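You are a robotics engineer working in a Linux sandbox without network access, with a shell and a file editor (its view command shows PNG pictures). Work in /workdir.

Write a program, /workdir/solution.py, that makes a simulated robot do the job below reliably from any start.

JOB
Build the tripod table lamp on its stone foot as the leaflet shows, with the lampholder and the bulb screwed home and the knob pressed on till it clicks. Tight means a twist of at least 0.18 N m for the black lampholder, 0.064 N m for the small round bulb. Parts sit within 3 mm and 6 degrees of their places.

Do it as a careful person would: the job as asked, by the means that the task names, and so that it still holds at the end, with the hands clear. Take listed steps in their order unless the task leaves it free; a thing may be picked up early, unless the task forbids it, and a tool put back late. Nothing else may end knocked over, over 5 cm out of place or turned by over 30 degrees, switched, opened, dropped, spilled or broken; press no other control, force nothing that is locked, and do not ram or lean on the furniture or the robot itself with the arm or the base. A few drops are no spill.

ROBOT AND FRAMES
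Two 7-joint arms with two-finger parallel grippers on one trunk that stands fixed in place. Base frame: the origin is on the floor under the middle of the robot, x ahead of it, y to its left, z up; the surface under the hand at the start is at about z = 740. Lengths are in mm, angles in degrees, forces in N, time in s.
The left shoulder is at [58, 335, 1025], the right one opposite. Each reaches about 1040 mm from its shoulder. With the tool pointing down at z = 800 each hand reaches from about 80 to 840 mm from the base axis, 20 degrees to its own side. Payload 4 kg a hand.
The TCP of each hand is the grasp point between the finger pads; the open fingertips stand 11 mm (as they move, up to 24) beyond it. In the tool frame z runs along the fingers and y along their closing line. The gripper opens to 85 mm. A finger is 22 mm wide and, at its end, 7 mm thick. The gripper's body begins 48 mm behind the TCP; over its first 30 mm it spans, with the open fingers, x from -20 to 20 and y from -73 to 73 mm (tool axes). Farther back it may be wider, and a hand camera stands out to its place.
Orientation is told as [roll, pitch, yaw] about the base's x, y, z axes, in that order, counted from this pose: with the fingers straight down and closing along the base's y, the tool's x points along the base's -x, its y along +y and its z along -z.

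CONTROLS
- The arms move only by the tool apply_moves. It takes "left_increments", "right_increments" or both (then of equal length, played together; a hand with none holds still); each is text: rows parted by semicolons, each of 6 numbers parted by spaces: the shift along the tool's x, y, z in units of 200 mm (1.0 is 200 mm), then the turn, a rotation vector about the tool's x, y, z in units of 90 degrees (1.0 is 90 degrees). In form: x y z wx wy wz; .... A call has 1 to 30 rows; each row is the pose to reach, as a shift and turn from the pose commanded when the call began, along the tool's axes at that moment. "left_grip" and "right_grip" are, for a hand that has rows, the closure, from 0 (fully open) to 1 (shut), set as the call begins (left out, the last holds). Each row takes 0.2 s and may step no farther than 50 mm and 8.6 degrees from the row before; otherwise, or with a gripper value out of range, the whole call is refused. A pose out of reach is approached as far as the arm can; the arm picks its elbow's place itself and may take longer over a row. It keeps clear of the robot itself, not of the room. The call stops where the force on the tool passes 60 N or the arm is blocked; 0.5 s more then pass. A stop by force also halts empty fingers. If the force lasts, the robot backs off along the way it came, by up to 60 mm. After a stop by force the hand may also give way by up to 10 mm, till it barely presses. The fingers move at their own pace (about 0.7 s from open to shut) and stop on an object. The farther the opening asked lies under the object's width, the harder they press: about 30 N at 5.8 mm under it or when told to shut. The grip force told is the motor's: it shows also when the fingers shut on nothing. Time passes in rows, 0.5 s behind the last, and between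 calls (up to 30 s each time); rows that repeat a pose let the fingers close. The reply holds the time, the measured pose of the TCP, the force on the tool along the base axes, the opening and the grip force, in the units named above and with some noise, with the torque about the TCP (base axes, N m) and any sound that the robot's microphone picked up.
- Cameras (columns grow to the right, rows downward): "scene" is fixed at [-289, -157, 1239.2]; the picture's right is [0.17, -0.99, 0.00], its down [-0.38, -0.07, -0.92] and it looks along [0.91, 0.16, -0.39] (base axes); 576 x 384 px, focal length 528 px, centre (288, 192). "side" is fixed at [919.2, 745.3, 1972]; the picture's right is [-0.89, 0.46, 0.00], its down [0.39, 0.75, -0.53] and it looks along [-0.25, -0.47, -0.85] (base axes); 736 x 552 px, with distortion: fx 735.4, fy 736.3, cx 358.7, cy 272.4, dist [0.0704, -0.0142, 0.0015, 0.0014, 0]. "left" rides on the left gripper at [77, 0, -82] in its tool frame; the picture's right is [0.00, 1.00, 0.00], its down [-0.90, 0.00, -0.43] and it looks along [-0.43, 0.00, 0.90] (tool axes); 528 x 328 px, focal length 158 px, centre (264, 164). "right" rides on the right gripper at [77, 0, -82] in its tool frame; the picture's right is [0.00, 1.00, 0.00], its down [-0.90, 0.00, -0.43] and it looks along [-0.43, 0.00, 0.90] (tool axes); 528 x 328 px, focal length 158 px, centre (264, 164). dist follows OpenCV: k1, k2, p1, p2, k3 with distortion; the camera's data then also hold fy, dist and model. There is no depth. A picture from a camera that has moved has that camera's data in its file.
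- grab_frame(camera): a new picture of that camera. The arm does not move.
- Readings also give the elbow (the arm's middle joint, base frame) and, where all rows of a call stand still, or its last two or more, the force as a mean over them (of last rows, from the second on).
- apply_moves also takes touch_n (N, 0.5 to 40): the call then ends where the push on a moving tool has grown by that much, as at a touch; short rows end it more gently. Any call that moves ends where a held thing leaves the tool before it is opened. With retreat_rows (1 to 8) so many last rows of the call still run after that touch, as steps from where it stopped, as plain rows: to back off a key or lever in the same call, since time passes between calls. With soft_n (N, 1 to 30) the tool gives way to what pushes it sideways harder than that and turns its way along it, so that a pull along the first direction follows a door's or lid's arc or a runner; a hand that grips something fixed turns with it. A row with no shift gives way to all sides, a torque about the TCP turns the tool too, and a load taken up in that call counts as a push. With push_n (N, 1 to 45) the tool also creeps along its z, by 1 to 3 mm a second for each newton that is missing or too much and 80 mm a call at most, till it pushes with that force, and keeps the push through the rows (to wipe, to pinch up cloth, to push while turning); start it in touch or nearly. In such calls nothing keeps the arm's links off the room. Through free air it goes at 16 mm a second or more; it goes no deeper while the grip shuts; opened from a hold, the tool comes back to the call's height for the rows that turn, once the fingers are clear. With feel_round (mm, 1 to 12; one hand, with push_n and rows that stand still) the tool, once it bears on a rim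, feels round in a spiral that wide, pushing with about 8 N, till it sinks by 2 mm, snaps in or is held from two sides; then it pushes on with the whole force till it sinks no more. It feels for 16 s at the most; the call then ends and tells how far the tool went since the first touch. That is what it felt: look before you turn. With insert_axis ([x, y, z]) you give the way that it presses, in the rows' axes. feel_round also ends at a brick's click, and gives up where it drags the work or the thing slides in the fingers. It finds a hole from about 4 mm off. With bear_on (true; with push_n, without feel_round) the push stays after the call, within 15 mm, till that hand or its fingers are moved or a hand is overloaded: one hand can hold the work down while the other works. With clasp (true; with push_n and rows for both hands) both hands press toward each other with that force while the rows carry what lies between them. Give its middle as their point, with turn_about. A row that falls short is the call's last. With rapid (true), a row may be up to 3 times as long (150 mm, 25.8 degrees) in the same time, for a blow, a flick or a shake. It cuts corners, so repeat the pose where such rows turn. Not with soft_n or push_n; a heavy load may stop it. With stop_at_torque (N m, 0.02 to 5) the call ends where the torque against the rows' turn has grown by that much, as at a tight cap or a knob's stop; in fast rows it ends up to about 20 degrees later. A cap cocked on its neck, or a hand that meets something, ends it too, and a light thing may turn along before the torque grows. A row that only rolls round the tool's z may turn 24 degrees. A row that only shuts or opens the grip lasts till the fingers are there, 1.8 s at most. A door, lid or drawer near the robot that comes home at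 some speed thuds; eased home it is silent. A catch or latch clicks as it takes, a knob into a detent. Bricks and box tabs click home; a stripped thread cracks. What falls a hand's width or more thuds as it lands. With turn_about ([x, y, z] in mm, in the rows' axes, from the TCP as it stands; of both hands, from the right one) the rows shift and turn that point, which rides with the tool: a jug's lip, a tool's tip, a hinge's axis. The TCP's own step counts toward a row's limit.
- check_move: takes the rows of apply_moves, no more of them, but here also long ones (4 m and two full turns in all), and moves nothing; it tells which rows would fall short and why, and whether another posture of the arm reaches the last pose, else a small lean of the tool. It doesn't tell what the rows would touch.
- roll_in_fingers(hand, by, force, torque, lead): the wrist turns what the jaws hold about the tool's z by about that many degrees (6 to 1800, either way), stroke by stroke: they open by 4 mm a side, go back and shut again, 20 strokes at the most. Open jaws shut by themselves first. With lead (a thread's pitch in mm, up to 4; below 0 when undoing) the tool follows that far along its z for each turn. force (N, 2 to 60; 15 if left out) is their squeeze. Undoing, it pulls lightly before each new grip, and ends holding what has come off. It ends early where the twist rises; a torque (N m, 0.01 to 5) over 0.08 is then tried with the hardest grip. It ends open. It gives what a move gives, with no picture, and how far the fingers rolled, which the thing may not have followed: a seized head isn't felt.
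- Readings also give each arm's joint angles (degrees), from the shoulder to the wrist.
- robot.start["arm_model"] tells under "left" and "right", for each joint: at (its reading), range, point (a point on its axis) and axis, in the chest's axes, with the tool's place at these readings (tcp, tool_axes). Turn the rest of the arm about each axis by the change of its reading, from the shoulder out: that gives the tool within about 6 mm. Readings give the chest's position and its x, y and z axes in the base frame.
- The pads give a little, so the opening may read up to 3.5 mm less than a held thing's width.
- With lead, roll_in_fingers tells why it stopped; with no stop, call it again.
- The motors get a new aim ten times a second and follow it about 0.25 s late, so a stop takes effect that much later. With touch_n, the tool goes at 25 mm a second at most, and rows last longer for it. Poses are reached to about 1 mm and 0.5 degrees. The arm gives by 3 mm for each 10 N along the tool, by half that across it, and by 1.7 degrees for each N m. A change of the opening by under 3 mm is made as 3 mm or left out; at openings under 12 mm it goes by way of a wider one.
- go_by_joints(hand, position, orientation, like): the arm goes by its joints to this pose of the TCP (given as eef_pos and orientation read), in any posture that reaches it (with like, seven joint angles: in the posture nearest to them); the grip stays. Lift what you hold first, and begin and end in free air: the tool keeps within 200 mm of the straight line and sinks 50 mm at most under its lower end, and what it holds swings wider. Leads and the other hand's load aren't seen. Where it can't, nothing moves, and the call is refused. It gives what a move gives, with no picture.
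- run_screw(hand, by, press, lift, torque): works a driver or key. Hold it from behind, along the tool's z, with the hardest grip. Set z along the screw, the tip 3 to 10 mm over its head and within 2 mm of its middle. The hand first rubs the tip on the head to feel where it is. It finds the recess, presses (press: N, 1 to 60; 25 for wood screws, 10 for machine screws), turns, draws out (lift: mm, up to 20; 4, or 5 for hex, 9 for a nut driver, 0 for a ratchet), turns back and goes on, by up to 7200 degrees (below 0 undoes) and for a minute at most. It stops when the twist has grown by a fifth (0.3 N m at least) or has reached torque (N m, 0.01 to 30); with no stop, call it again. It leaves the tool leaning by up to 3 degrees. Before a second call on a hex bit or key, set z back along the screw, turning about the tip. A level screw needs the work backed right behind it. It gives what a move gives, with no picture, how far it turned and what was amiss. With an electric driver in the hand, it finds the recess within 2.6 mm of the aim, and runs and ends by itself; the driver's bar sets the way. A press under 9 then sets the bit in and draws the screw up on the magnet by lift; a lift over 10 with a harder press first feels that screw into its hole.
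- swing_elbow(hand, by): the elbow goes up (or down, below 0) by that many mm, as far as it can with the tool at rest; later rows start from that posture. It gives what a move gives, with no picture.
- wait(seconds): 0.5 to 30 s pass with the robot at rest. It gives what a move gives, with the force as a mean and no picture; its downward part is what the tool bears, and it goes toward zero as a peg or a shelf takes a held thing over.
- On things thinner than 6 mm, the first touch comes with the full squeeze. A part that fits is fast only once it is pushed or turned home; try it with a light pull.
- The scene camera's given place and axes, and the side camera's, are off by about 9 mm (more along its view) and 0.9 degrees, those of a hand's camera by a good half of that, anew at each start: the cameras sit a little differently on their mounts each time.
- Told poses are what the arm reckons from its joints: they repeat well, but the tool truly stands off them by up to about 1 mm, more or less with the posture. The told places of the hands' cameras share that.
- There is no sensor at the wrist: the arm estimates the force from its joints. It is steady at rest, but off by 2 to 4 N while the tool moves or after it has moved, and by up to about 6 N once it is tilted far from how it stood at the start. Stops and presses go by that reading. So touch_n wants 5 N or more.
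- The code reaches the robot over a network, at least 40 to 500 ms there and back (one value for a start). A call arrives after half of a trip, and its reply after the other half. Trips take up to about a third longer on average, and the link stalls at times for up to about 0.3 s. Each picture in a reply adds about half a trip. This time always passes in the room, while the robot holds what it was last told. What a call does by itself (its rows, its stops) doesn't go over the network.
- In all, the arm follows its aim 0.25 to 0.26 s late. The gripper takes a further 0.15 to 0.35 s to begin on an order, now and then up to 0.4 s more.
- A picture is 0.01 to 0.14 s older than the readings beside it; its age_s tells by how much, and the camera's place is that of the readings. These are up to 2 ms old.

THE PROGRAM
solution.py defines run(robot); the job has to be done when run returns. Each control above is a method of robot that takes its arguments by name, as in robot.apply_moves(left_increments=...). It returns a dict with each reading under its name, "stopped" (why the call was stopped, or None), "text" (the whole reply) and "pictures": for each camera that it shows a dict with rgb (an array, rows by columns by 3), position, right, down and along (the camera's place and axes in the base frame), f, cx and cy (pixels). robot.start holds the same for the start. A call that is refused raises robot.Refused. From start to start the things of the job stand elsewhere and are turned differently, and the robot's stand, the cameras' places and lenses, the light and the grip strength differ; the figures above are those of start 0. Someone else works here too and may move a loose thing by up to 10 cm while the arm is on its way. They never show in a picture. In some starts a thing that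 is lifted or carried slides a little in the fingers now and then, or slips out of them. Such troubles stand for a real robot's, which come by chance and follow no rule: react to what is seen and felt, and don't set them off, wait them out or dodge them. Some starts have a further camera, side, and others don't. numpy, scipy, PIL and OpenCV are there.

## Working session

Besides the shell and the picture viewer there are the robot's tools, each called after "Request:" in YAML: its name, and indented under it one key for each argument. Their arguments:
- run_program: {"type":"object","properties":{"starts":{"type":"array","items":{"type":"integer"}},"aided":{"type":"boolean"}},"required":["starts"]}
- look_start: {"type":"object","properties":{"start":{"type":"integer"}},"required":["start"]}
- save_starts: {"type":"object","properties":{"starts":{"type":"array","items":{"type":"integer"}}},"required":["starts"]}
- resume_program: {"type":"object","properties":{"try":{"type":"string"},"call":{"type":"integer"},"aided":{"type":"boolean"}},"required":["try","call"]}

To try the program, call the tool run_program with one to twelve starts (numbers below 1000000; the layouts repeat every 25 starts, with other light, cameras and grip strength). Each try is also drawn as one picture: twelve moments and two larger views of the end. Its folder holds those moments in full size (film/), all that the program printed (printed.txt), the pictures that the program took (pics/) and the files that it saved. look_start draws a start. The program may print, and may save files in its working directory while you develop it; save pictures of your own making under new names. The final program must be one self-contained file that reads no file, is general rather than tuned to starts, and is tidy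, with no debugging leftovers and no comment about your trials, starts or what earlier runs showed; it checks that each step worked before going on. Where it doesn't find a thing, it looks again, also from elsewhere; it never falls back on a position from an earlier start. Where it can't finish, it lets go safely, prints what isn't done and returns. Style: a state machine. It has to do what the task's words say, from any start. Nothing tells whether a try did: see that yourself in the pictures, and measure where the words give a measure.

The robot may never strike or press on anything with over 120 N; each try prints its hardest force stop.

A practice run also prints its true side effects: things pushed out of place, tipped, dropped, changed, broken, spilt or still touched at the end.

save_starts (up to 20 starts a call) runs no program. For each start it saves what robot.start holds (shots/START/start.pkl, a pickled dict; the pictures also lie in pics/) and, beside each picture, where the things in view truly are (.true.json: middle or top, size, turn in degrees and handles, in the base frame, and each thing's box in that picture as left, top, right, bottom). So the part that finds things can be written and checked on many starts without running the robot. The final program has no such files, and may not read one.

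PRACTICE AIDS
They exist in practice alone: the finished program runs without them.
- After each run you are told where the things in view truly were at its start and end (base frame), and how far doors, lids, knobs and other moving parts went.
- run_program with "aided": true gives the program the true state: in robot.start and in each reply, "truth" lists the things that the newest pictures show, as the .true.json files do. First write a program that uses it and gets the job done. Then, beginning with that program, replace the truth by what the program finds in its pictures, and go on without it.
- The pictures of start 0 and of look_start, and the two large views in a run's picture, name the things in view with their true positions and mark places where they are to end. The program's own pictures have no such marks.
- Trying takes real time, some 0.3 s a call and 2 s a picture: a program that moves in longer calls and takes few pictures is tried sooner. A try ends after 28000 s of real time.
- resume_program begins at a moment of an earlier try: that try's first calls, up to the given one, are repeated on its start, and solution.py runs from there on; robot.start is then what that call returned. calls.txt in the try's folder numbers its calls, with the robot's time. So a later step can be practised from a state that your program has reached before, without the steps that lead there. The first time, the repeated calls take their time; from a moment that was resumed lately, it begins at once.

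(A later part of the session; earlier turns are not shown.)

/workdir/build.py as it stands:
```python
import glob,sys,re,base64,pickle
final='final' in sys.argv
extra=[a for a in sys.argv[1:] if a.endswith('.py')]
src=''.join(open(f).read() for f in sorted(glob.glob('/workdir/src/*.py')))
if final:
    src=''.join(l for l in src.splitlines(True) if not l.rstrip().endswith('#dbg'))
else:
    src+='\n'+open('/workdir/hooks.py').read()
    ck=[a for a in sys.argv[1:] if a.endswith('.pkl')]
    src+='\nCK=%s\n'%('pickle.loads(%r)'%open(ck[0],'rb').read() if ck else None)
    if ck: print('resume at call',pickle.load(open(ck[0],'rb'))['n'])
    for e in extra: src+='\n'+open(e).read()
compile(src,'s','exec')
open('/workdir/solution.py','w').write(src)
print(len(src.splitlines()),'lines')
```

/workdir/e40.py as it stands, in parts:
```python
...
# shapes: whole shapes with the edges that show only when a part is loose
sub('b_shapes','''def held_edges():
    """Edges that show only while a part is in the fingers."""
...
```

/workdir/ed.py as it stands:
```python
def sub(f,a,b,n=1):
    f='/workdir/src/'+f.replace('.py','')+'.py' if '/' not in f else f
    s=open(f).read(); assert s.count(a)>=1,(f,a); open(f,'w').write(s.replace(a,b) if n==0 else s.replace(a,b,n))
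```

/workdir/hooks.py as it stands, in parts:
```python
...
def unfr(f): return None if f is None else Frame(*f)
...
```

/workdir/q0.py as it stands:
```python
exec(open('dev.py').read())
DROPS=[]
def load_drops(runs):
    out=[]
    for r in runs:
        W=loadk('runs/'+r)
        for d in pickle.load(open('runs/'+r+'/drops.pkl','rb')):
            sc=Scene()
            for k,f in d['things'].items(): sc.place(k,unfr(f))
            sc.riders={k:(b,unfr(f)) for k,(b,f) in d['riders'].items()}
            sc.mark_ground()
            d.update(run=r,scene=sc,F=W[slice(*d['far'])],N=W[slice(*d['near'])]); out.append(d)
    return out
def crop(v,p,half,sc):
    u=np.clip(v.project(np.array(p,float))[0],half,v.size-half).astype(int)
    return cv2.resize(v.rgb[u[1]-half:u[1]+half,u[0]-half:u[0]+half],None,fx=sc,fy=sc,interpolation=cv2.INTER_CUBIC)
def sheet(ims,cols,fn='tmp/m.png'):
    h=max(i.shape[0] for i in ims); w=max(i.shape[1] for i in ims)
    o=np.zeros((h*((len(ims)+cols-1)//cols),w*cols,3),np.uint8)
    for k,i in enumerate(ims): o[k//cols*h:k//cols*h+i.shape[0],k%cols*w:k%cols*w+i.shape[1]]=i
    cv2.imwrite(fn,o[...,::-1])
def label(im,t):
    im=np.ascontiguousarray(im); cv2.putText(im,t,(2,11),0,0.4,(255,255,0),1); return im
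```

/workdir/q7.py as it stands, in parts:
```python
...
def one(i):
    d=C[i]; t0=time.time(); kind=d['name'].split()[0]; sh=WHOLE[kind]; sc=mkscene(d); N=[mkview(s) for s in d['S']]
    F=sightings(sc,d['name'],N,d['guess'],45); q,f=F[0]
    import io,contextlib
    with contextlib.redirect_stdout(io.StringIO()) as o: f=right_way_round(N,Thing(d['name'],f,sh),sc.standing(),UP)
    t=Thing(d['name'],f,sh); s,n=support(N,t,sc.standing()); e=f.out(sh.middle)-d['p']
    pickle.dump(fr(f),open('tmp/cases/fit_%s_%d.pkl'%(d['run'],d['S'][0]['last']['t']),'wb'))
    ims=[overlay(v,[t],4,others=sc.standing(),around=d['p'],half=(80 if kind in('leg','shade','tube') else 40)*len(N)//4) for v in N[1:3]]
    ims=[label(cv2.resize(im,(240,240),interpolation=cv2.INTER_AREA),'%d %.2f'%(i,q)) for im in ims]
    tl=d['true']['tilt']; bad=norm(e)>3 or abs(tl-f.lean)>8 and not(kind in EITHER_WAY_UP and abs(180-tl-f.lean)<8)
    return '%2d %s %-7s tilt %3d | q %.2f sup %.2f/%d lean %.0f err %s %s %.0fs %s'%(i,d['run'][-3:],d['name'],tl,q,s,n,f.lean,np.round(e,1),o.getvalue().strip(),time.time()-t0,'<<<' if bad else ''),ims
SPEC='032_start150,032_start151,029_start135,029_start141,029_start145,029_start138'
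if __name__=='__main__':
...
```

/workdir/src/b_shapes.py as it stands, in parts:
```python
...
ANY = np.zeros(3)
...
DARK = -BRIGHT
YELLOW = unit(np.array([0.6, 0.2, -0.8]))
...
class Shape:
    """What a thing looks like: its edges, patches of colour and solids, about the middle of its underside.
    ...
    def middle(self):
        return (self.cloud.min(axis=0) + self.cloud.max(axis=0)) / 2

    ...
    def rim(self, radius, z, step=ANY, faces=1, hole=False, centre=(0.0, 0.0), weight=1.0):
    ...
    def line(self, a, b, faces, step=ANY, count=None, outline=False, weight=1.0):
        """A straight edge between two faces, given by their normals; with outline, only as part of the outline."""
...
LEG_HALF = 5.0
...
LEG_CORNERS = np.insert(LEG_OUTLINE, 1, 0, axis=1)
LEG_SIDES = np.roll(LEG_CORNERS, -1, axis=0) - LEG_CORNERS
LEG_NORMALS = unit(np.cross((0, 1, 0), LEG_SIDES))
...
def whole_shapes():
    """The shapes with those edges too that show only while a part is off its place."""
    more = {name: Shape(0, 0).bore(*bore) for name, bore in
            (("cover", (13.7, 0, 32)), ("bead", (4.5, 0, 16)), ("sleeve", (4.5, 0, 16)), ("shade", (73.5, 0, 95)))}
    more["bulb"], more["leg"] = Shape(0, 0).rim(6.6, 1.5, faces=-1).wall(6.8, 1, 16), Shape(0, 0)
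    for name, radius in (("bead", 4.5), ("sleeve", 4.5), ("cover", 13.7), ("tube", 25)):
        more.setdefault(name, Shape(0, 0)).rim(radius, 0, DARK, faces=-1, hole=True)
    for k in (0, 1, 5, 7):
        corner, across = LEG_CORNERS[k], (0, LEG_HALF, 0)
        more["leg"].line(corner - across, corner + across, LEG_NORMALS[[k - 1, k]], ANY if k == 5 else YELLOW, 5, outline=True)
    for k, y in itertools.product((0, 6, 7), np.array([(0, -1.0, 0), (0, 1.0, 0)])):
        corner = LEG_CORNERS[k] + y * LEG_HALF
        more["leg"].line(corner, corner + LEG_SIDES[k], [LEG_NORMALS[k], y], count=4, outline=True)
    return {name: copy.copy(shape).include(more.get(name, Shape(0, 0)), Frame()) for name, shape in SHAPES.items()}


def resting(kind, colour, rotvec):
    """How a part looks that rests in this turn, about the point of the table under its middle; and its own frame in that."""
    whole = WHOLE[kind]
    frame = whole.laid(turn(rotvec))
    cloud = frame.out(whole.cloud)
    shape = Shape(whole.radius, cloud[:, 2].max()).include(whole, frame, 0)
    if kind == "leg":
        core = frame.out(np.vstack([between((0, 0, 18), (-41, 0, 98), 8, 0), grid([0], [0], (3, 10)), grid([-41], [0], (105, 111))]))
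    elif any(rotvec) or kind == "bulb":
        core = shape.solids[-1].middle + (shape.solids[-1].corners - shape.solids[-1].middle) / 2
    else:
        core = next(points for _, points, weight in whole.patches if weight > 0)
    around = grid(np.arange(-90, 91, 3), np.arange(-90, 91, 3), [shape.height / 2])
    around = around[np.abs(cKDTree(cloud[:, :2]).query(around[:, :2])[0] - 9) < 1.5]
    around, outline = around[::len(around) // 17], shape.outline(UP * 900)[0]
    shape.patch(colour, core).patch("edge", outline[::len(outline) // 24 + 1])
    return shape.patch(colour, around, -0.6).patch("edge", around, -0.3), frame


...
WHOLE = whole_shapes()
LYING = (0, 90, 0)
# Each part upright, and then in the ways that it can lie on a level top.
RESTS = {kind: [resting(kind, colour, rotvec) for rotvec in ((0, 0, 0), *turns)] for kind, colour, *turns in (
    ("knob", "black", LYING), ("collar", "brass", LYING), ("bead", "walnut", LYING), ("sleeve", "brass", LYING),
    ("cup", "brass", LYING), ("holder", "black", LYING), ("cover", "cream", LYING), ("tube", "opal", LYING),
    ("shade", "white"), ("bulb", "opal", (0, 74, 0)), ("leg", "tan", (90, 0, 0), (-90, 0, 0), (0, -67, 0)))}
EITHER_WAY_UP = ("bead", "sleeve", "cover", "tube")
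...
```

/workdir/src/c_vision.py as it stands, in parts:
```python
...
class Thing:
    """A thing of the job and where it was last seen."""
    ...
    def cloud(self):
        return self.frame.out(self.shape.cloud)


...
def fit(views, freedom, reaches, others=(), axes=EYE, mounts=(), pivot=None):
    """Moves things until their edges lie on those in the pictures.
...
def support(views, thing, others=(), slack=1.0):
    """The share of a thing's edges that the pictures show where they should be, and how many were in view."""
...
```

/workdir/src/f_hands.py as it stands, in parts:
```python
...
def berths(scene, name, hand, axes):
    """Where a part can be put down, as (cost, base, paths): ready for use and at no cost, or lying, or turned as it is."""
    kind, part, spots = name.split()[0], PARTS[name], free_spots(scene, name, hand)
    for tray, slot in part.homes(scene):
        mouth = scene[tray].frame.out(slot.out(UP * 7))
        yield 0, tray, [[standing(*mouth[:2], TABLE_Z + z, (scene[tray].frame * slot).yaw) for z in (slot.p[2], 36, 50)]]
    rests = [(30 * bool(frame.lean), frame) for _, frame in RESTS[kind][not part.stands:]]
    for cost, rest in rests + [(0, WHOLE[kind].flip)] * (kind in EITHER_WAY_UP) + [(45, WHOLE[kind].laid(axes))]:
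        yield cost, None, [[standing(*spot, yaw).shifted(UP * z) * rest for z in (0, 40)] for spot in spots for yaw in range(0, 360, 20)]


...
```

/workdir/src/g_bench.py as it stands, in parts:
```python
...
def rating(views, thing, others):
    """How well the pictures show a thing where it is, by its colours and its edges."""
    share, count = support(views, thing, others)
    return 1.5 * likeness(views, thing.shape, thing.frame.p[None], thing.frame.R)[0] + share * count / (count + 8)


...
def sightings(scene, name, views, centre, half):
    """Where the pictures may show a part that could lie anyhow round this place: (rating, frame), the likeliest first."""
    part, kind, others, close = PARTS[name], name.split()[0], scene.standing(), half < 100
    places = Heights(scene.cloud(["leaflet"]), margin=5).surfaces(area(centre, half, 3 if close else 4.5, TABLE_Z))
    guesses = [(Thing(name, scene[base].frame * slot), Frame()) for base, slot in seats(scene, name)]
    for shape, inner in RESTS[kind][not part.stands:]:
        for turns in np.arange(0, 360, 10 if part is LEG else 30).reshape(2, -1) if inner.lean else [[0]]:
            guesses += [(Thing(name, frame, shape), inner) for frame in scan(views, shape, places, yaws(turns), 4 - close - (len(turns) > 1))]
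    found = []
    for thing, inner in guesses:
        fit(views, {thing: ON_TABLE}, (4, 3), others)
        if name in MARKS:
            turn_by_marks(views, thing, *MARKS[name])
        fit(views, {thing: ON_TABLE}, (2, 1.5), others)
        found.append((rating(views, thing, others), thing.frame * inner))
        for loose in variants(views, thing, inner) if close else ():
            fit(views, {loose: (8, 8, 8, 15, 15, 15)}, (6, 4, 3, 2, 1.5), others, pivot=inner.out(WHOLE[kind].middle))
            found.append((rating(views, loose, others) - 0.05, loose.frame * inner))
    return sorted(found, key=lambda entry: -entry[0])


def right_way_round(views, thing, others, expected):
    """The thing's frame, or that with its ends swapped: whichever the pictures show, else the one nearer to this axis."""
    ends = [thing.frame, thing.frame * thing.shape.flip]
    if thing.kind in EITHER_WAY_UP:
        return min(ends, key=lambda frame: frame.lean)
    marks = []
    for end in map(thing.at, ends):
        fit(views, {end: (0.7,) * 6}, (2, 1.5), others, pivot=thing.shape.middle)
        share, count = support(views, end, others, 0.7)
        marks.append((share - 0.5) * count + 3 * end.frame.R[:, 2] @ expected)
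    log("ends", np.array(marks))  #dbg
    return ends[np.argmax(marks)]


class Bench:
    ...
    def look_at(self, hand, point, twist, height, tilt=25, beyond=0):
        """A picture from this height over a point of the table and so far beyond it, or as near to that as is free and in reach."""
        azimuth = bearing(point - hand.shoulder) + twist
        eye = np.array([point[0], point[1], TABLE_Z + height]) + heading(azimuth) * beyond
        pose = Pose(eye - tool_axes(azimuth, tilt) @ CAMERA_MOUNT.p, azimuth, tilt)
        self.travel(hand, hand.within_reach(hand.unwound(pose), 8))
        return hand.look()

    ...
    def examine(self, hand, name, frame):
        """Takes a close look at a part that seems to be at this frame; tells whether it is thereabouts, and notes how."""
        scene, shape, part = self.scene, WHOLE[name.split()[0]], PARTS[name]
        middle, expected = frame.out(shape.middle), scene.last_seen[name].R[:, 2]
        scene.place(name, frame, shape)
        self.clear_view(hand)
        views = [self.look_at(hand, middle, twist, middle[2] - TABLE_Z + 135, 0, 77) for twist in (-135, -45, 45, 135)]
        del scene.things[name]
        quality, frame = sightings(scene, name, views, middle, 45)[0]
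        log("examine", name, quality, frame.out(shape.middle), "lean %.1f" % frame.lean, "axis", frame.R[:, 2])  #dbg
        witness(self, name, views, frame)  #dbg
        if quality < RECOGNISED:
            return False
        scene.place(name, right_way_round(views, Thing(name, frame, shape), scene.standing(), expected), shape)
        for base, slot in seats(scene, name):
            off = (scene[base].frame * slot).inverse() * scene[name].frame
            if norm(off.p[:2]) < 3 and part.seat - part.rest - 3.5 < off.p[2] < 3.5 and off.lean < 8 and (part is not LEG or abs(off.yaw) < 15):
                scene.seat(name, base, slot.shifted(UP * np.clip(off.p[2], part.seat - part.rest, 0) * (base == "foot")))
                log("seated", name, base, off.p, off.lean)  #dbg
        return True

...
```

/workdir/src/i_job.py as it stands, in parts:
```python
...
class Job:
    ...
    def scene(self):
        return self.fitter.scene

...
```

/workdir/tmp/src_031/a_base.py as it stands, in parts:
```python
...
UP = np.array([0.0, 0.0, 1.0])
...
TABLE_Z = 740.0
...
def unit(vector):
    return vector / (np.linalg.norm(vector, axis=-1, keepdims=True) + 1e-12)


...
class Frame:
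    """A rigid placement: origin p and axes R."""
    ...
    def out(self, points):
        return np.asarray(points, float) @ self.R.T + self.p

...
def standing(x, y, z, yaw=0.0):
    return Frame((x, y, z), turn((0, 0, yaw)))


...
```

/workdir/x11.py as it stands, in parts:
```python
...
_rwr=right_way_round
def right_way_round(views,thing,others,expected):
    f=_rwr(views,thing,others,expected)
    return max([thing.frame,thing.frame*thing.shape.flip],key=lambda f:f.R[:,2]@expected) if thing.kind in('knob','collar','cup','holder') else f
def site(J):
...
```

View /workdir/tmp/m.png

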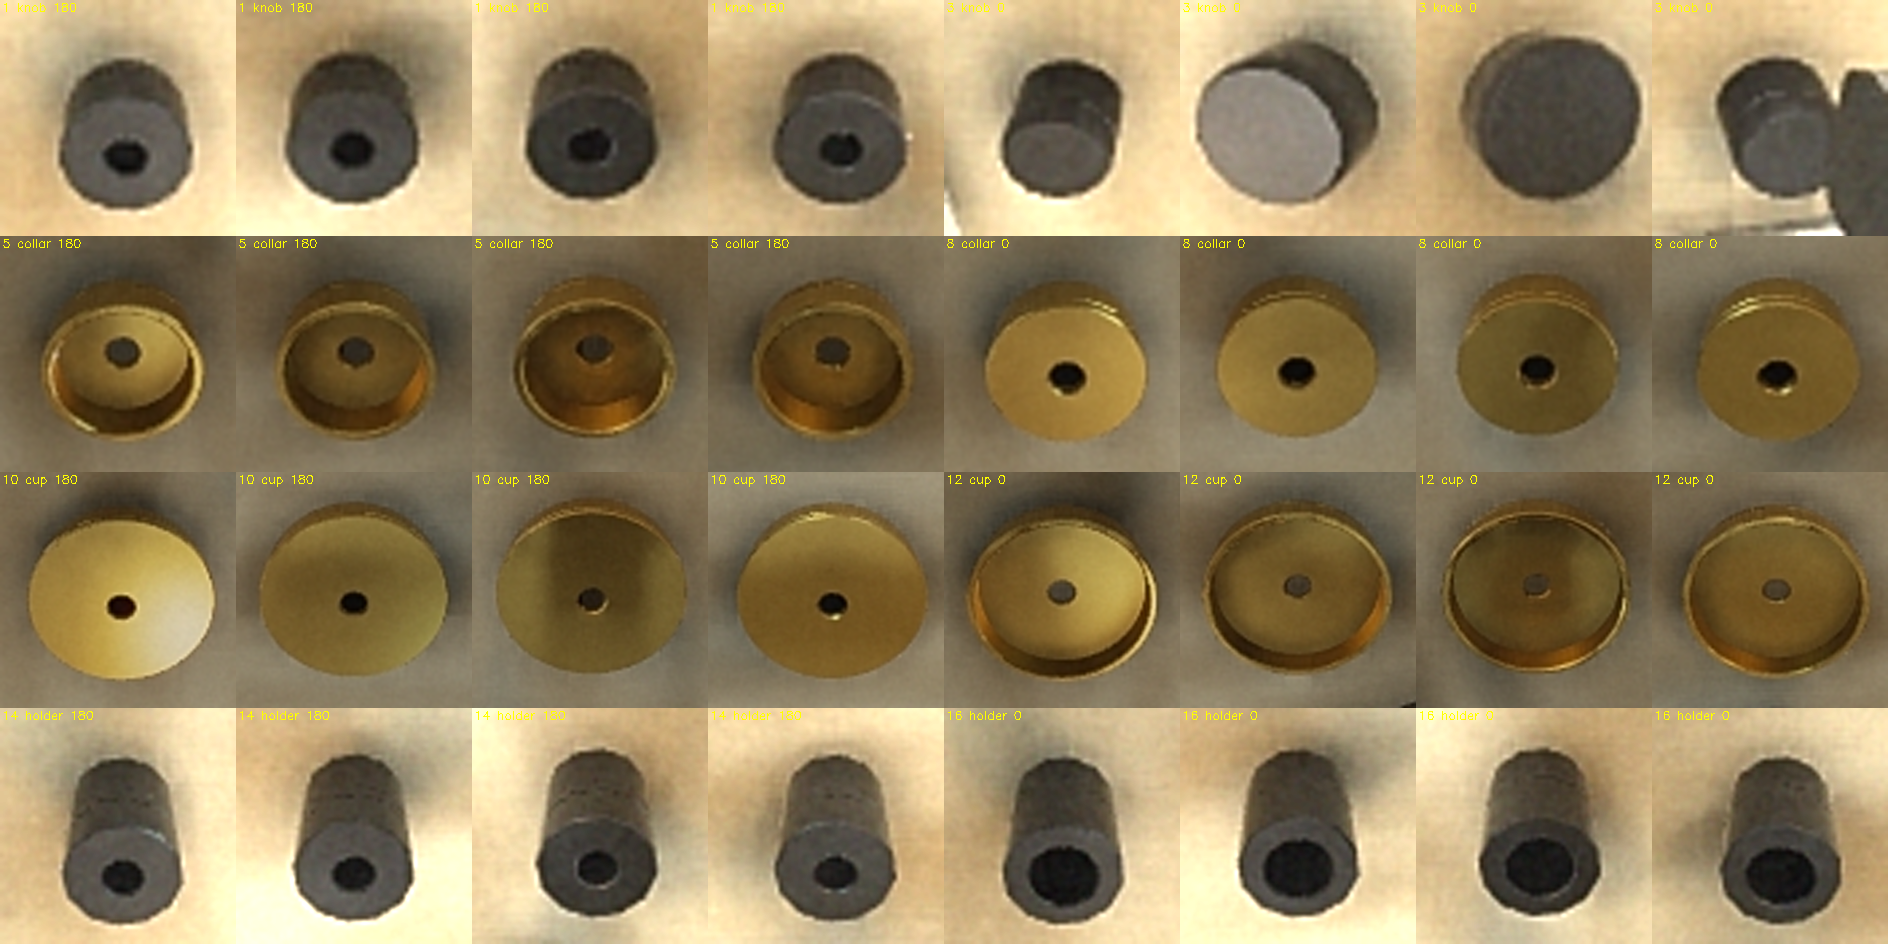

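```bash
cd /workdir; python3 - <<'EOF'
from ed import sub
sub('b_shapes','''    for name, radius in (("bead", 4.5), ("sleeve", 4.5), ("cover", 13.7), ("tube", 25)):
        more.setdefault(name, Shape(0, 0)).rim(radius, 0, DARK, faces=-1, hole=True)
''','''    for name, radius in (("bead", 4.5), ("sleeve", 4.5), ("cover", 13.7), ("tube", 25), ("knob", 3.6), ("holder", 4.5), ("cup", 4.8)):
        more.setdefault(name, Shape(0, 0)).rim(radius, 0, DARK, faces=-1, hole=True)
    more["collar"] = Shape(0, 0).rim(18, 0, faces=-1, hole=True).rim(4.6, 13, -YELLOW, faces=-1, hole=True)
    more["holder"].rim(7.3, 34, DARK, hole=True)
''')
sub('b_shapes','''def resting(kind''','''def end_shapes():
    """The edges by which the two ends of a part differ."""
    ends = {"bulb": WHOLE["bulb"], "shade": WHOLE["shade"], "leg": Shape(0, 0)}
    for name, openings in (("knob", [(3.6, 0, -1)]), ("holder", [(4.5, 0, -1), (7.3, 34, 1)]),
                           ("collar", [(18, 0, -1), (4.6, 13, -1), (4.6, 15.2, 1)]), ("cup", [(4.8, 0, -1), (4.8, 1.8, 1), (29, 12.1, 1)])):
        ends[name] = Shape(0, 0)
        for radius, z, faces in openings:
            ends[name].rim(radius, z, DARK if name in ("knob", "holder") else ANY, faces, hole=True)
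    for k, y in itertools.product(range(8), np.array([(0, -1.0, 0), (0, 1.0, 0)])):
        corner = LEG_CORNERS[k] + y * LEG_HALF
        ends["leg"].line(corner, corner + LEG_SIDES[k], [LEG_NORMALS[k], y], count=16 if k in (1, 5) else 6, outline=True)
        ends["leg"].line(corner, LEG_CORNERS[k], LEG_NORMALS[[k - 1, k]], count=3 * (k in (0, 3, 4, 7)) or 1, outline=True)
    return ends


def resting(kind''')
sub('b_shapes','''LYING = (0, 90, 0)''','''ENDS = end_shapes()
LYING, UPSIDE_DOWN = (0, 90, 0), (180, 0, 0)''')
sub('b_shapes','''    ("knob", "black", LYING), ("collar", "brass", LYING), ("bead", "walnut", LYING), ("sleeve", "brass", LYING),
    ("cup", "brass", LYING), ("holder", "black", LYING), ("cover", "cream", LYING), ("tube", "opal", LYING),
    ("shade", "white"), ("bulb", "opal", (0, 74, 0)), ("leg", "tan", (90, 0, 0), (-90, 0, 0), (0, -67, 0)))}''',
'''    ("knob", "black", LYING, UPSIDE_DOWN), ("collar", "brass", LYING, UPSIDE_DOWN), ("bead", "walnut", LYING),
    ("sleeve", "brass", LYING), ("cup", "brass", LYING, UPSIDE_DOWN), ("holder", "black", LYING, UPSIDE_DOWN),
    ("cover", "cream", LYING), ("tube", "opal", LYING), ("shade", "white"), ("bulb", "opal", (0, 74, 0)),
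    ("leg", "tan", (90, 0, 0), (-90, 0, 0), (0, -67, 0)))}''')
sub('g_bench','.reshape(2, -1) if inner.lean else [[0]]','.reshape(2, -1) if 1 < inner.lean < 179 else [[0]]')
sub('f_hands','for _, frame in RESTS[kind][not part.stands:]]','for _, frame in RESTS[kind][not part.stands:] if frame.lean < 179]')
sub('g_bench','''    marks = []
    for end in map(thing.at, ends):
        fit(views, {end: (0.7,) * 6}, (2, 1.5), others, pivot=thing.shape.middle)
        share, count = support(views, end, others, 0.7)
        marks.append((share - 0.5) * count + 3 * end.frame.R[:, 2] @ expected)
''','''    marks = []
    for frame in ends:
        end = Thing(thing.name, frame, ENDS["leg"] if thing.kind == "leg" else thing.shape)
        fit(views, {end: (1.5,) * 6}, (2, 1.5, 1.5), others, pivot=thing.shape.middle)
        end.shape = ENDS[thing.kind]
        seen = [support(views, end, others, slack) for slack in (0.4, 0.7, 1.0)]
        marks.append(np.mean([(share - 0.3) * count for share, count in seen]) + 3 * frame.R[:, 2] @ expected)
''')
EOF
sed -i "s/SPEC='032_start150,032_start151,/SPEC='032_start150,032_start151,033_start160,/; s/sc.standing(),UP)/sc.standing(),0*UP)/" q7.py
OMP_NUM_THREADS=1 timeout 570 python3 q7.py all | grep -v "bead\|sleeve\|cover\|tube"
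```

```text
 0 150 knob    tilt   0 | q 1.77 sup 0.75/103 lean 3 err [0.1 0.5 0.2] ends [  0.   -14.31] 4s 
 1 150 leg 1   tilt   0 | q 2.19 sup 0.65/198 lean 0 err [0.3 0.9 0. ] ends [93.23 86.96] 9s 
 2 150 leg 3   tilt 126 | q 1.58 sup 0.78/198 lean 54 err [1.4 1.  1.1] ends [121.56 123.88] 9s <<<
 3 150 leg 3   tilt 126 | q 1.70 sup 0.80/195 lean 53 err [1.4 0.8 0.7] ends [133.41 124.71] 9s <<<
 4 151 leg 1   tilt 101 | q 1.82 sup 0.86/158 lean 77 err [-0.   0.2 -0.3] ends [92.37 85.91] 8s <<<
 5 151 leg 1   tilt 101 | q 1.81 sup 0.83/160 lean 103 err [-0.1  0.2  0.3] ends [91.71 99.87] 8s 
 6 160 knob    tilt  86 | q 1.75 sup 0.67/109 lean 22 err [ 1.6  0.8 -0.8] ends [ 0.   -9.71] 3s <<<
 7 160 knob    tilt 180 | q 1.93 sup 0.95/160 lean 179 err [0.1 1.4 1.7] ends [28.6  0. ] 3s 
 8 160 knob    tilt  86 | q 1.69 sup 0.79/140 lean 85 err [0.8 0.5 0.5] ends [ 4.63 -7.19] 3s 
 9 160 knob    tilt   0 | q 1.72 sup 0.87/102 lean 3 err [ 0.9  1.2 -0.1] ends [  0.  -13.8] 3s 
10 160 collar  tilt  90 | q 1.75 sup 0.82/302 lean 88 err [0.7 1.2 0.8] ends [33.85  9.18] 4s 
11 160 collar  tilt 180 | q 2.04 sup 0.89/342 lean 179 err [-0.   0.8  0.4] ends [73.33 -3.25] 4s 
12 160 collar  tilt 180 | q 2.03 sup 0.84/346 lean 180 err [ 0.3  0.8 -0.1] ends [65.   -3.99] 3s 
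13 160 collar  tilt  90 | q 1.73 sup 0.79/304 lean 89 err [0.9 1.  0.6] ends [26.   10.57] 4s 
14 160 collar  tilt   0 | q 2.24 sup 0.95/232 lean 0 err [ 0.3  0.9 -0.1] ends [ 25.27 -38.21] 3s 
15 160 cup     tilt  90 | q 1.66 sup 0.86/335 lean 91 err [0.7 0.6 0.9] ends [41.37 10.61] 4s 
16 160 cup     tilt 180 | q 2.22 sup 0.94/303 lean 179 err [-0.1  1.3  1.6] ends [ 18.93 -43.69] 4s 
17 160 cup     tilt  90 | q 1.62 sup 0.87/336 lean 91 err [0.2 1.9 1.5] ends [33.    0.96] 4s 
18 160 cup     tilt   0 | q 1.93 sup 0.79/302 lean 0 err [0.8 0.6 0. ] ends [ -9.03 120.76] 4s 
19 160 holder  tilt  90 | q 1.95 sup 0.92/224 lean 91 err [0.9 0.9 0.4] ends [ 17.6  -12.07] 4s 
20 160 holder  tilt 180 | q 1.70 sup 0.92/214 lean 180 err [0.5 0.8 0.7] ends [ 25.6 -14.4] 4s 
21 160 holder  tilt  90 | q 1.91 sup 0.92/223 lean 90 err [0.  1.4 0.4] ends [18.93 -7.02] 4s 
22 160 holder  tilt   0 | q 1.70 sup 0.93/216 lean 0 err [0.9 1.  0.5] ends [ 28.6 -14.4] 4s 
23 135 knob    tilt   0 | q 2.07 sup 1.00/34 lean 0 err [-0.2 -0.7 -0.9] ends [ 0.  -7.2] 3s 
24 135 collar  tilt   0 | q 2.30 sup 0.99/144 lean 0 err [-0.1 -1.  -0.1] ends [ 21.53 -10.31] 3s 
27 135 cup     tilt  26 | q 2.09 sup 0.76/189 lean 0 err [ -0.2  -2.9 -13. ] ends [10.2  32.55] 3s <<<
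28 135 holder  tilt  90 | q 2.09 sup 0.85/114 lean 90 err [-0.4 -0.7 -0.5] ends [ 2.49 -1.71] 3s 
30 135 bulb    tilt  73 | q 1.82 sup 0.80/81 lean 41 err [-12.9   1.   -1.9] ends [31.37 -6.98] 2s <<<
31 141 knob    tilt   0 | q 2.04 sup 0.96/51 lean 11 err [  1.1   0.6 -13.2] ends [  0.  -10.8] 3s <<<
32 141 leg 1   tilt  90 | q 2.12 sup 0.95/161 lean 90 err [-0.2  0.2  0. ] ends [ 90.58 153.33] 7s 
33 141 collar  tilt  90 | q 2.11 sup 0.91/169 lean 87 err [0.7 0.5 7.3] ends [20.67 11.22] 3s <<<
36 141 holder  tilt   0 | q 2.08 sup 0.96/96 lean 0 err [ 0.4 -0.6  0. ] ends [ 17.85 -10.8 ] 3s 
38 141 bulb    tilt  79 | q 2.04 sup 0.87/111 lean 50 err [-2.5 -2.2 -6.6] ends [ 59.06 -11.83] 2s <<<
40 141 leg 2   tilt  83 | q 2.12 sup 0.97/151 lean 90 err [-0.7  1.2 -6. ] ends [142.15  93.42] 6s <<<
41 141 shade   tilt  16 | q 2.17 sup 0.97/629 lean 16 err [-1.  -0.5 -0.1] ends [365.11 -33.93] 2s 
42 145 knob    tilt   0 | q 1.93 sup 0.91/51 lean 0 err [-0.5 -0.6 -0.9] ends [  0.  -10.8] 3s 
43 145 leg 1   tilt 127 | q 2.19 sup 0.97/145 lean 72 err [-6.4  1.5 -4.4] ends [85.4 84.4] 7s <<<
44 145 collar  tilt   0 | q 1.99 sup 1.00/132 lean 0 err [-0.7 -0.2 -0.1] ends [25.2   3.33] 3s 
47 145 cup     tilt   0 | q 2.27 sup 0.95/183 lean 0 err [-0.8 -0.6  0. ] ends [23.53 83.78] 3s 
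48 145 holder  tilt  90 | q 2.17 sup 0.97/96 lean 90 err [-0.3 -0.6 -0.5] ends [0. 0.] 3s 
50 145 bulb    tilt  73 | q 2.13 sup 0.94/99 lean 69 err [-0.3 -0.8 -1.8] ends [54.95 -6.93] 2s 
51 145 leg 3   tilt 113 | q 2.16 sup 1.00/117 lean 101 err [-2.7  8.6  3.6] ends [129.78 103.98] 7s <<<
53 145 leg 2   tilt 105 | q 2.18 sup 0.74/140 lean 111 err [-5.7 -2.3 -3. ] ends [72.67 79.92] 6s <<<
54 145 shade   tilt  15 | q 2.04 sup 0.90/640 lean 13 err [ 0.  -1.6 -0.8] ends [401.2  -38.53] 1s 
55 138 knob    tilt   0 | q 2.07 sup 0.91/51 lean 0 err [-0.1 -0.  -0.9] ends [  0.  -10.8] 3s 
56 138 leg 1   tilt  67 | q 1.93 sup 0.94/107 lean 67 err [-0.2  0.2 -0.1] ends [85.61 83.91] 6s 
```

```bash
cd /workdir; python3 - <<'EOF'
from ed import sub
sub('g_bench','''    found = []
    for thing, inner in guesses:''','''    found, props = [], cKDTree(scene.cloud())
    for thing, inner in guesses:''')
sub('g_bench','''            found.append((rating(views, loose, others) - 0.05, loose.frame * inner))''','''            propped = props.query((loose.frame * inner).out(WHOLE[kind].cloud))[0].min() < 7
            found.append((rating(views, loose, others) - (0.05 if propped else 0.3), loose.frame * inner))''')
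sub('g_bench','''def right_way_round(views, thing, others, expected):
    """The thing's frame, or that with its ends swapped: whichever the pictures show, else the one nearer to this axis."""
    ends = [thing.frame, thing.frame * thing.shape.flip]''','''def right_way_round(views, thing, others, before):
    """The thing's frame, or that with its ends swapped: whichever the pictures show, else the one that points as it did before."""
    ends, axis = [thing.frame, thing.frame * thing.shape.flip], unit(thing.shape.middle)''')
sub('g_bench','''        marks.append(np.mean([(share - 0.3) * count for share, count in seen]) + 3 * frame.R[:, 2] @ expected)''',
'''        habit = (25 if thing.kind == "leg" else 3) * (frame.R @ axis) @ (before.R @ axis)
        marks.append(np.mean([(share - 0.3) * count for share, count in seen]) + habit)''')
sub('g_bench','''        middle, expected = frame.out(shape.middle), scene.last_seen[name].R[:, 2]''','''        middle = frame.out(shape.middle)''')
sub('g_bench','''        views = [self.look_at(hand, middle, twist, middle[2] - TABLE_Z + 135, 0, 77) for twist in (-135, -45, 45, 135)]''',
'''        views = [self.look_at(hand, middle, twist, middle[2] - TABLE_Z + 140, tilt, beyond)
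                 for twist, tilt, beyond in ((-135, 0, 77), (-45, 0, 77), (0, 15, 0), (45, 0, 77), (135, 0, 77))]''')
sub('g_bench','scene.standing(), expected), shape)','scene.standing(), scene.last_seen[name]), shape)')
sub('/workdir/x11.py','''def right_way_round(views,thing,others,expected):
    f=_rwr(views,thing,others,expected)
    return max([thing.frame,thing.frame*thing.shape.flip],key=lambda f:f.R[:,2]@expected)''','''def right_way_round(views,thing,others,expected):
    f=_rwr(views,thing,others,expected)
    return max([thing.frame,thing.frame*thing.shape.flip],key=lambda f:f.R[:,2]@expected.R[:,2])''')
sub('/workdir/q7.py','sc.standing(),0*UP)',"sc.standing(),unfr(d['last']) if 'last' in d else Frame())")
EOF
OMP_NUM_THREADS=1 timeout 570 python3 q7.py all "[2,3,4,5,6,8,10,13,15,17,19,30,31,33]"; python3 build.py x11.py
```

```text
 2 150 leg 3   tilt 126 | q 1.58 sup 0.84/186 lean 126 err [1.4 1.  1.1] ends [123.23 122.21] 9s 
 3 150 leg 3   tilt 126 | q 1.70 sup 0.80/195 lean 53 err [1.4 0.8 0.7] ends [131.95 126.18] 9s <<<
 4 151 leg 1   tilt 101 | q 1.82 sup 0.73/150 lean 103 err [-0.   0.2 -0.3] ends [88.31 89.97] 9s 
 5 151 leg 1   tilt 101 | q 1.81 sup 0.83/160 lean 103 err [-0.1  0.2  0.3] ends [ 87.74 103.84] 9s 
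 6 160 knob    tilt  86 | q 1.68 sup 0.78/143 lean 90 err [ 1.   0.8 -0.3] ends [10.04 -4.2 ] 4s 
 8 160 knob    tilt  86 | q 1.62 sup 0.71/139 lean 90 err [ 0.6  0.8 -0.3] ends [  7.25 -10.18] 4s 
10 160 collar  tilt  90 | q 1.66 sup 0.71/304 lean 90 err [ 0.7  1.  -0.2] ends [31.25  9.  ] 4s 
13 160 collar  tilt  90 | q 1.71 sup 0.72/304 lean 90 err [ 0.8  1.2 -0.2] ends [ 6.35 27.65] 4s 
15 160 cup     tilt  90 | q 1.54 sup 0.71/335 lean 90 err [-0.1  0.6 -0.7] ends [41.72 13.13] 4s 
17 160 cup     tilt  90 | q 1.42 sup 0.66/336 lean 90 err [ 0.7  1.8 -0.7] ends [45.06 -3.49] 4s 
19 160 holder  tilt  90 | q 1.89 sup 0.84/224 lean 90 err [ 0.9  0.9 -0.5] ends [14.6  -9.07] 4s 
30 135 bulb    tilt  73 | q 1.81 sup 0.74/72 lean 74 err [-0.7 -2.1 -0.3] ends [30.02 -0.24] 2s 
31 141 knob    tilt   0 | q 2.04 sup 0.96/51 lean 11 err [  1.1   0.6 -13.2] ends [  2.95 -13.75] 3s <<<
33 141 collar  tilt  90 | q 2.11 sup 0.91/169 lean 87 err [0.7 0.5 7.3] ends [20.85 11.04] 3s <<<
2612 lines
```

Request:
run_program:
  starts: [161,163]
  aided: true

```text
start 161: the program ran to its end; ended at 3521 s after 1748 calls; force stops 0; side effects: none; picture: runs/034_start161/film.png
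truly, at the start (base frame, mm): stone lamp foot middle [496.0, 365.0, 825.0], turned -178.0 degrees; oak lamp leg middle [281.0, 404.0, 804.0], turned -51.0 degrees; oak lamp leg middle [314.0, 431.0, 804.0], turned -51.0 degrees; oak lamp leg middle [347.0, 457.0, 804.0], turned -51.0 degrees; brass leg collar middle [495.0, 551.0, 748.0], turned -63.0 degrees; walnut bead middle [265.0, 242.0, 766.0], turned -84.0 degrees; brass neck sleeve middle [271.0, 183.0, 766.0], turned -84.0 degrees; brass lamp cup middle [417.0, 651.0, 746.0], turned -68.0 degrees; cream cover sleeve middle [329.0, 249.0, 774.0], turned -84.0 degrees; opal diffuser tube middle [312.0, 616.0, 786.0], turned -86.0 degrees; navy lampshade middle [589.0, 148.0, 787.0], turned -110.0 degrees; black lampholder middle [335.0, 189.0, 775.0], turned -84.0 degrees; small round bulb middle [341.0, 129.0, 779.0], turned -84.0 degrees; black dimmer knob middle [277.0, 123.0, 766.0], turned -84.0 degrees; lamp fittings board middle [303.0, 186.0, 753.0], turned -84.0 degrees; leg rack middle [316.0, 428.0, 751.0], turned -51.0 degrees
truly, at the end (base frame, mm): stone lamp foot middle [496.0, 365.0, 825.0], turned -178.0 degrees; oak lamp leg middle [281.0, 404.0, 804.0], turned -51.0 degrees; oak lamp leg middle [314.0, 430.0, 804.0], turned -51.0 degrees; oak lamp leg middle [347.0, 457.0, 804.0], turned -51.0 degrees; brass leg collar middle [495.0, 551.0, 748.0], turned -63.0 degrees; walnut bead middle [266.0, 242.0, 766.0], turned -84.0 degrees; brass neck sleeve middle [272.0, 182.0, 766.0], turned -84.0 degrees; brass lamp cup middle [417.0, 651.0, 746.0], turned -68.0 degrees; cream cover sleeve middle [329.0, 249.0, 774.0], turned -84.0 degrees; opal diffuser tube middle [312.0, 616.0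, 786.0], turned -86.0 degrees; navy lampshade middle [589.0, 148.0, 787.0], turned -110.0 degrees; black lampholder middle [336.0, 189.0, 775.0], turned -83.0 degrees; small round bulb middle [346.0, 141.0, 772.0], turned -94.0 degrees; black dimmer knob middle [278.0, 123.0, 766.0], turned -84.0 degrees
Not done: bulb, leg 2, leg 3 (the left hand was stopped: stopped in row 5 (left hand): the force on the tool changed by as much as was asked; the commanded pose now lies on the row's line, as far along as the tool got).

start 163: the program ran to its end; ended at 1559 s after 731 calls; force stops 0; side effects: none; picture: runs/034_start163/film.png
truly, at the start (base frame, mm): stone lamp foot middle [656.0, -101.0, 825.0], turned -50.0 degrees; oak lamp leg middle [644.0, 173.0, 804.0], turned -149.0 degrees; oak lamp leg middle [665.0, 138.0, 804.0], turned -149.0 degrees; oak lamp leg middle [687.0, 102.0, 804.0], turned -149.0 degrees; brass leg collar middle [600.0, 48.0, 748.0], turned 179.0 degrees; walnut bead middle [449.0, 6.0, 766.0], turned -142.0 degrees; brass neck sleeve middle [401.0, -31.0, 766.0], turned -142.0 degrees; brass lamp cup middle [778.0, 283.0, 746.0], turned -132.0 degrees; cream cover sleeve middle [488.0, -45.0, 774.0], turned -142.0 degrees; opal diffuser tube middle [805.0, -16.0, 786.0], turned 15.0 degrees; navy lampshade middle [549.0, -268.0, 787.0], turned -68.0 degrees; black lampholder middle [440.0, -81.0, 775.0], turned -142.0 degrees; small round bulb middle [393.0, -118.0, 779.0], turned -142.0 degrees; black dimmer knob middle [354.0, -67.0, 766.0], turned -142.0 degrees; leg rack middle [663.0, 136.0, 751.0], turned -149.0 degrees; lamp fittings board middle [421.0, -56.0, 753.0], turned -142.0 degrees
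truly, at the end (base frame, mm): stone lamp foot middle [656.0, -101.0, 825.0], turned -50.0 degrees; oak lamp leg middle [643.0, 173.0, 804.0], turned -149.0 degrees; oak lamp leg middle [665.0, 137.0, 804.0], turned -149.0 degrees; oak lamp leg middle [687.0, 101.0, 804.0], turned -149.0 degrees; brass leg collar middle [600.0, 48.0, 748.0], turned 179.0 degrees; walnut bead middle [449.0, 6.0, 766.0], turned -142.0 degrees; brass neck sleeve middle [402.0, -31.0, 766.0], turned -142.0 degrees; brass lamp cup middle [778.0, 283.0, 746.0], turned -132.0 degrees; cream cover sleeve middle [488.0, -45.0, 774.0], turned -142.0 degrees; opal diffuser tube middle [805.0, -16.0, 786.0], turned 15.0 degrees; navy lampshade middle [550.0, -269.0, 787.0], turned -68.0 degrees; black lampholder middle [441.0, -81.0, 775.0], turned -143.0 degrees; small round bulb middle [398.0, -104.0, 772.0], turned -119.0 degrees; black dimmer knob middle [354.0, -67.0, 766.0], turned -142.0 degrees
Not done: bulb, leg 2, leg 3 (the bulb does not go in).
```

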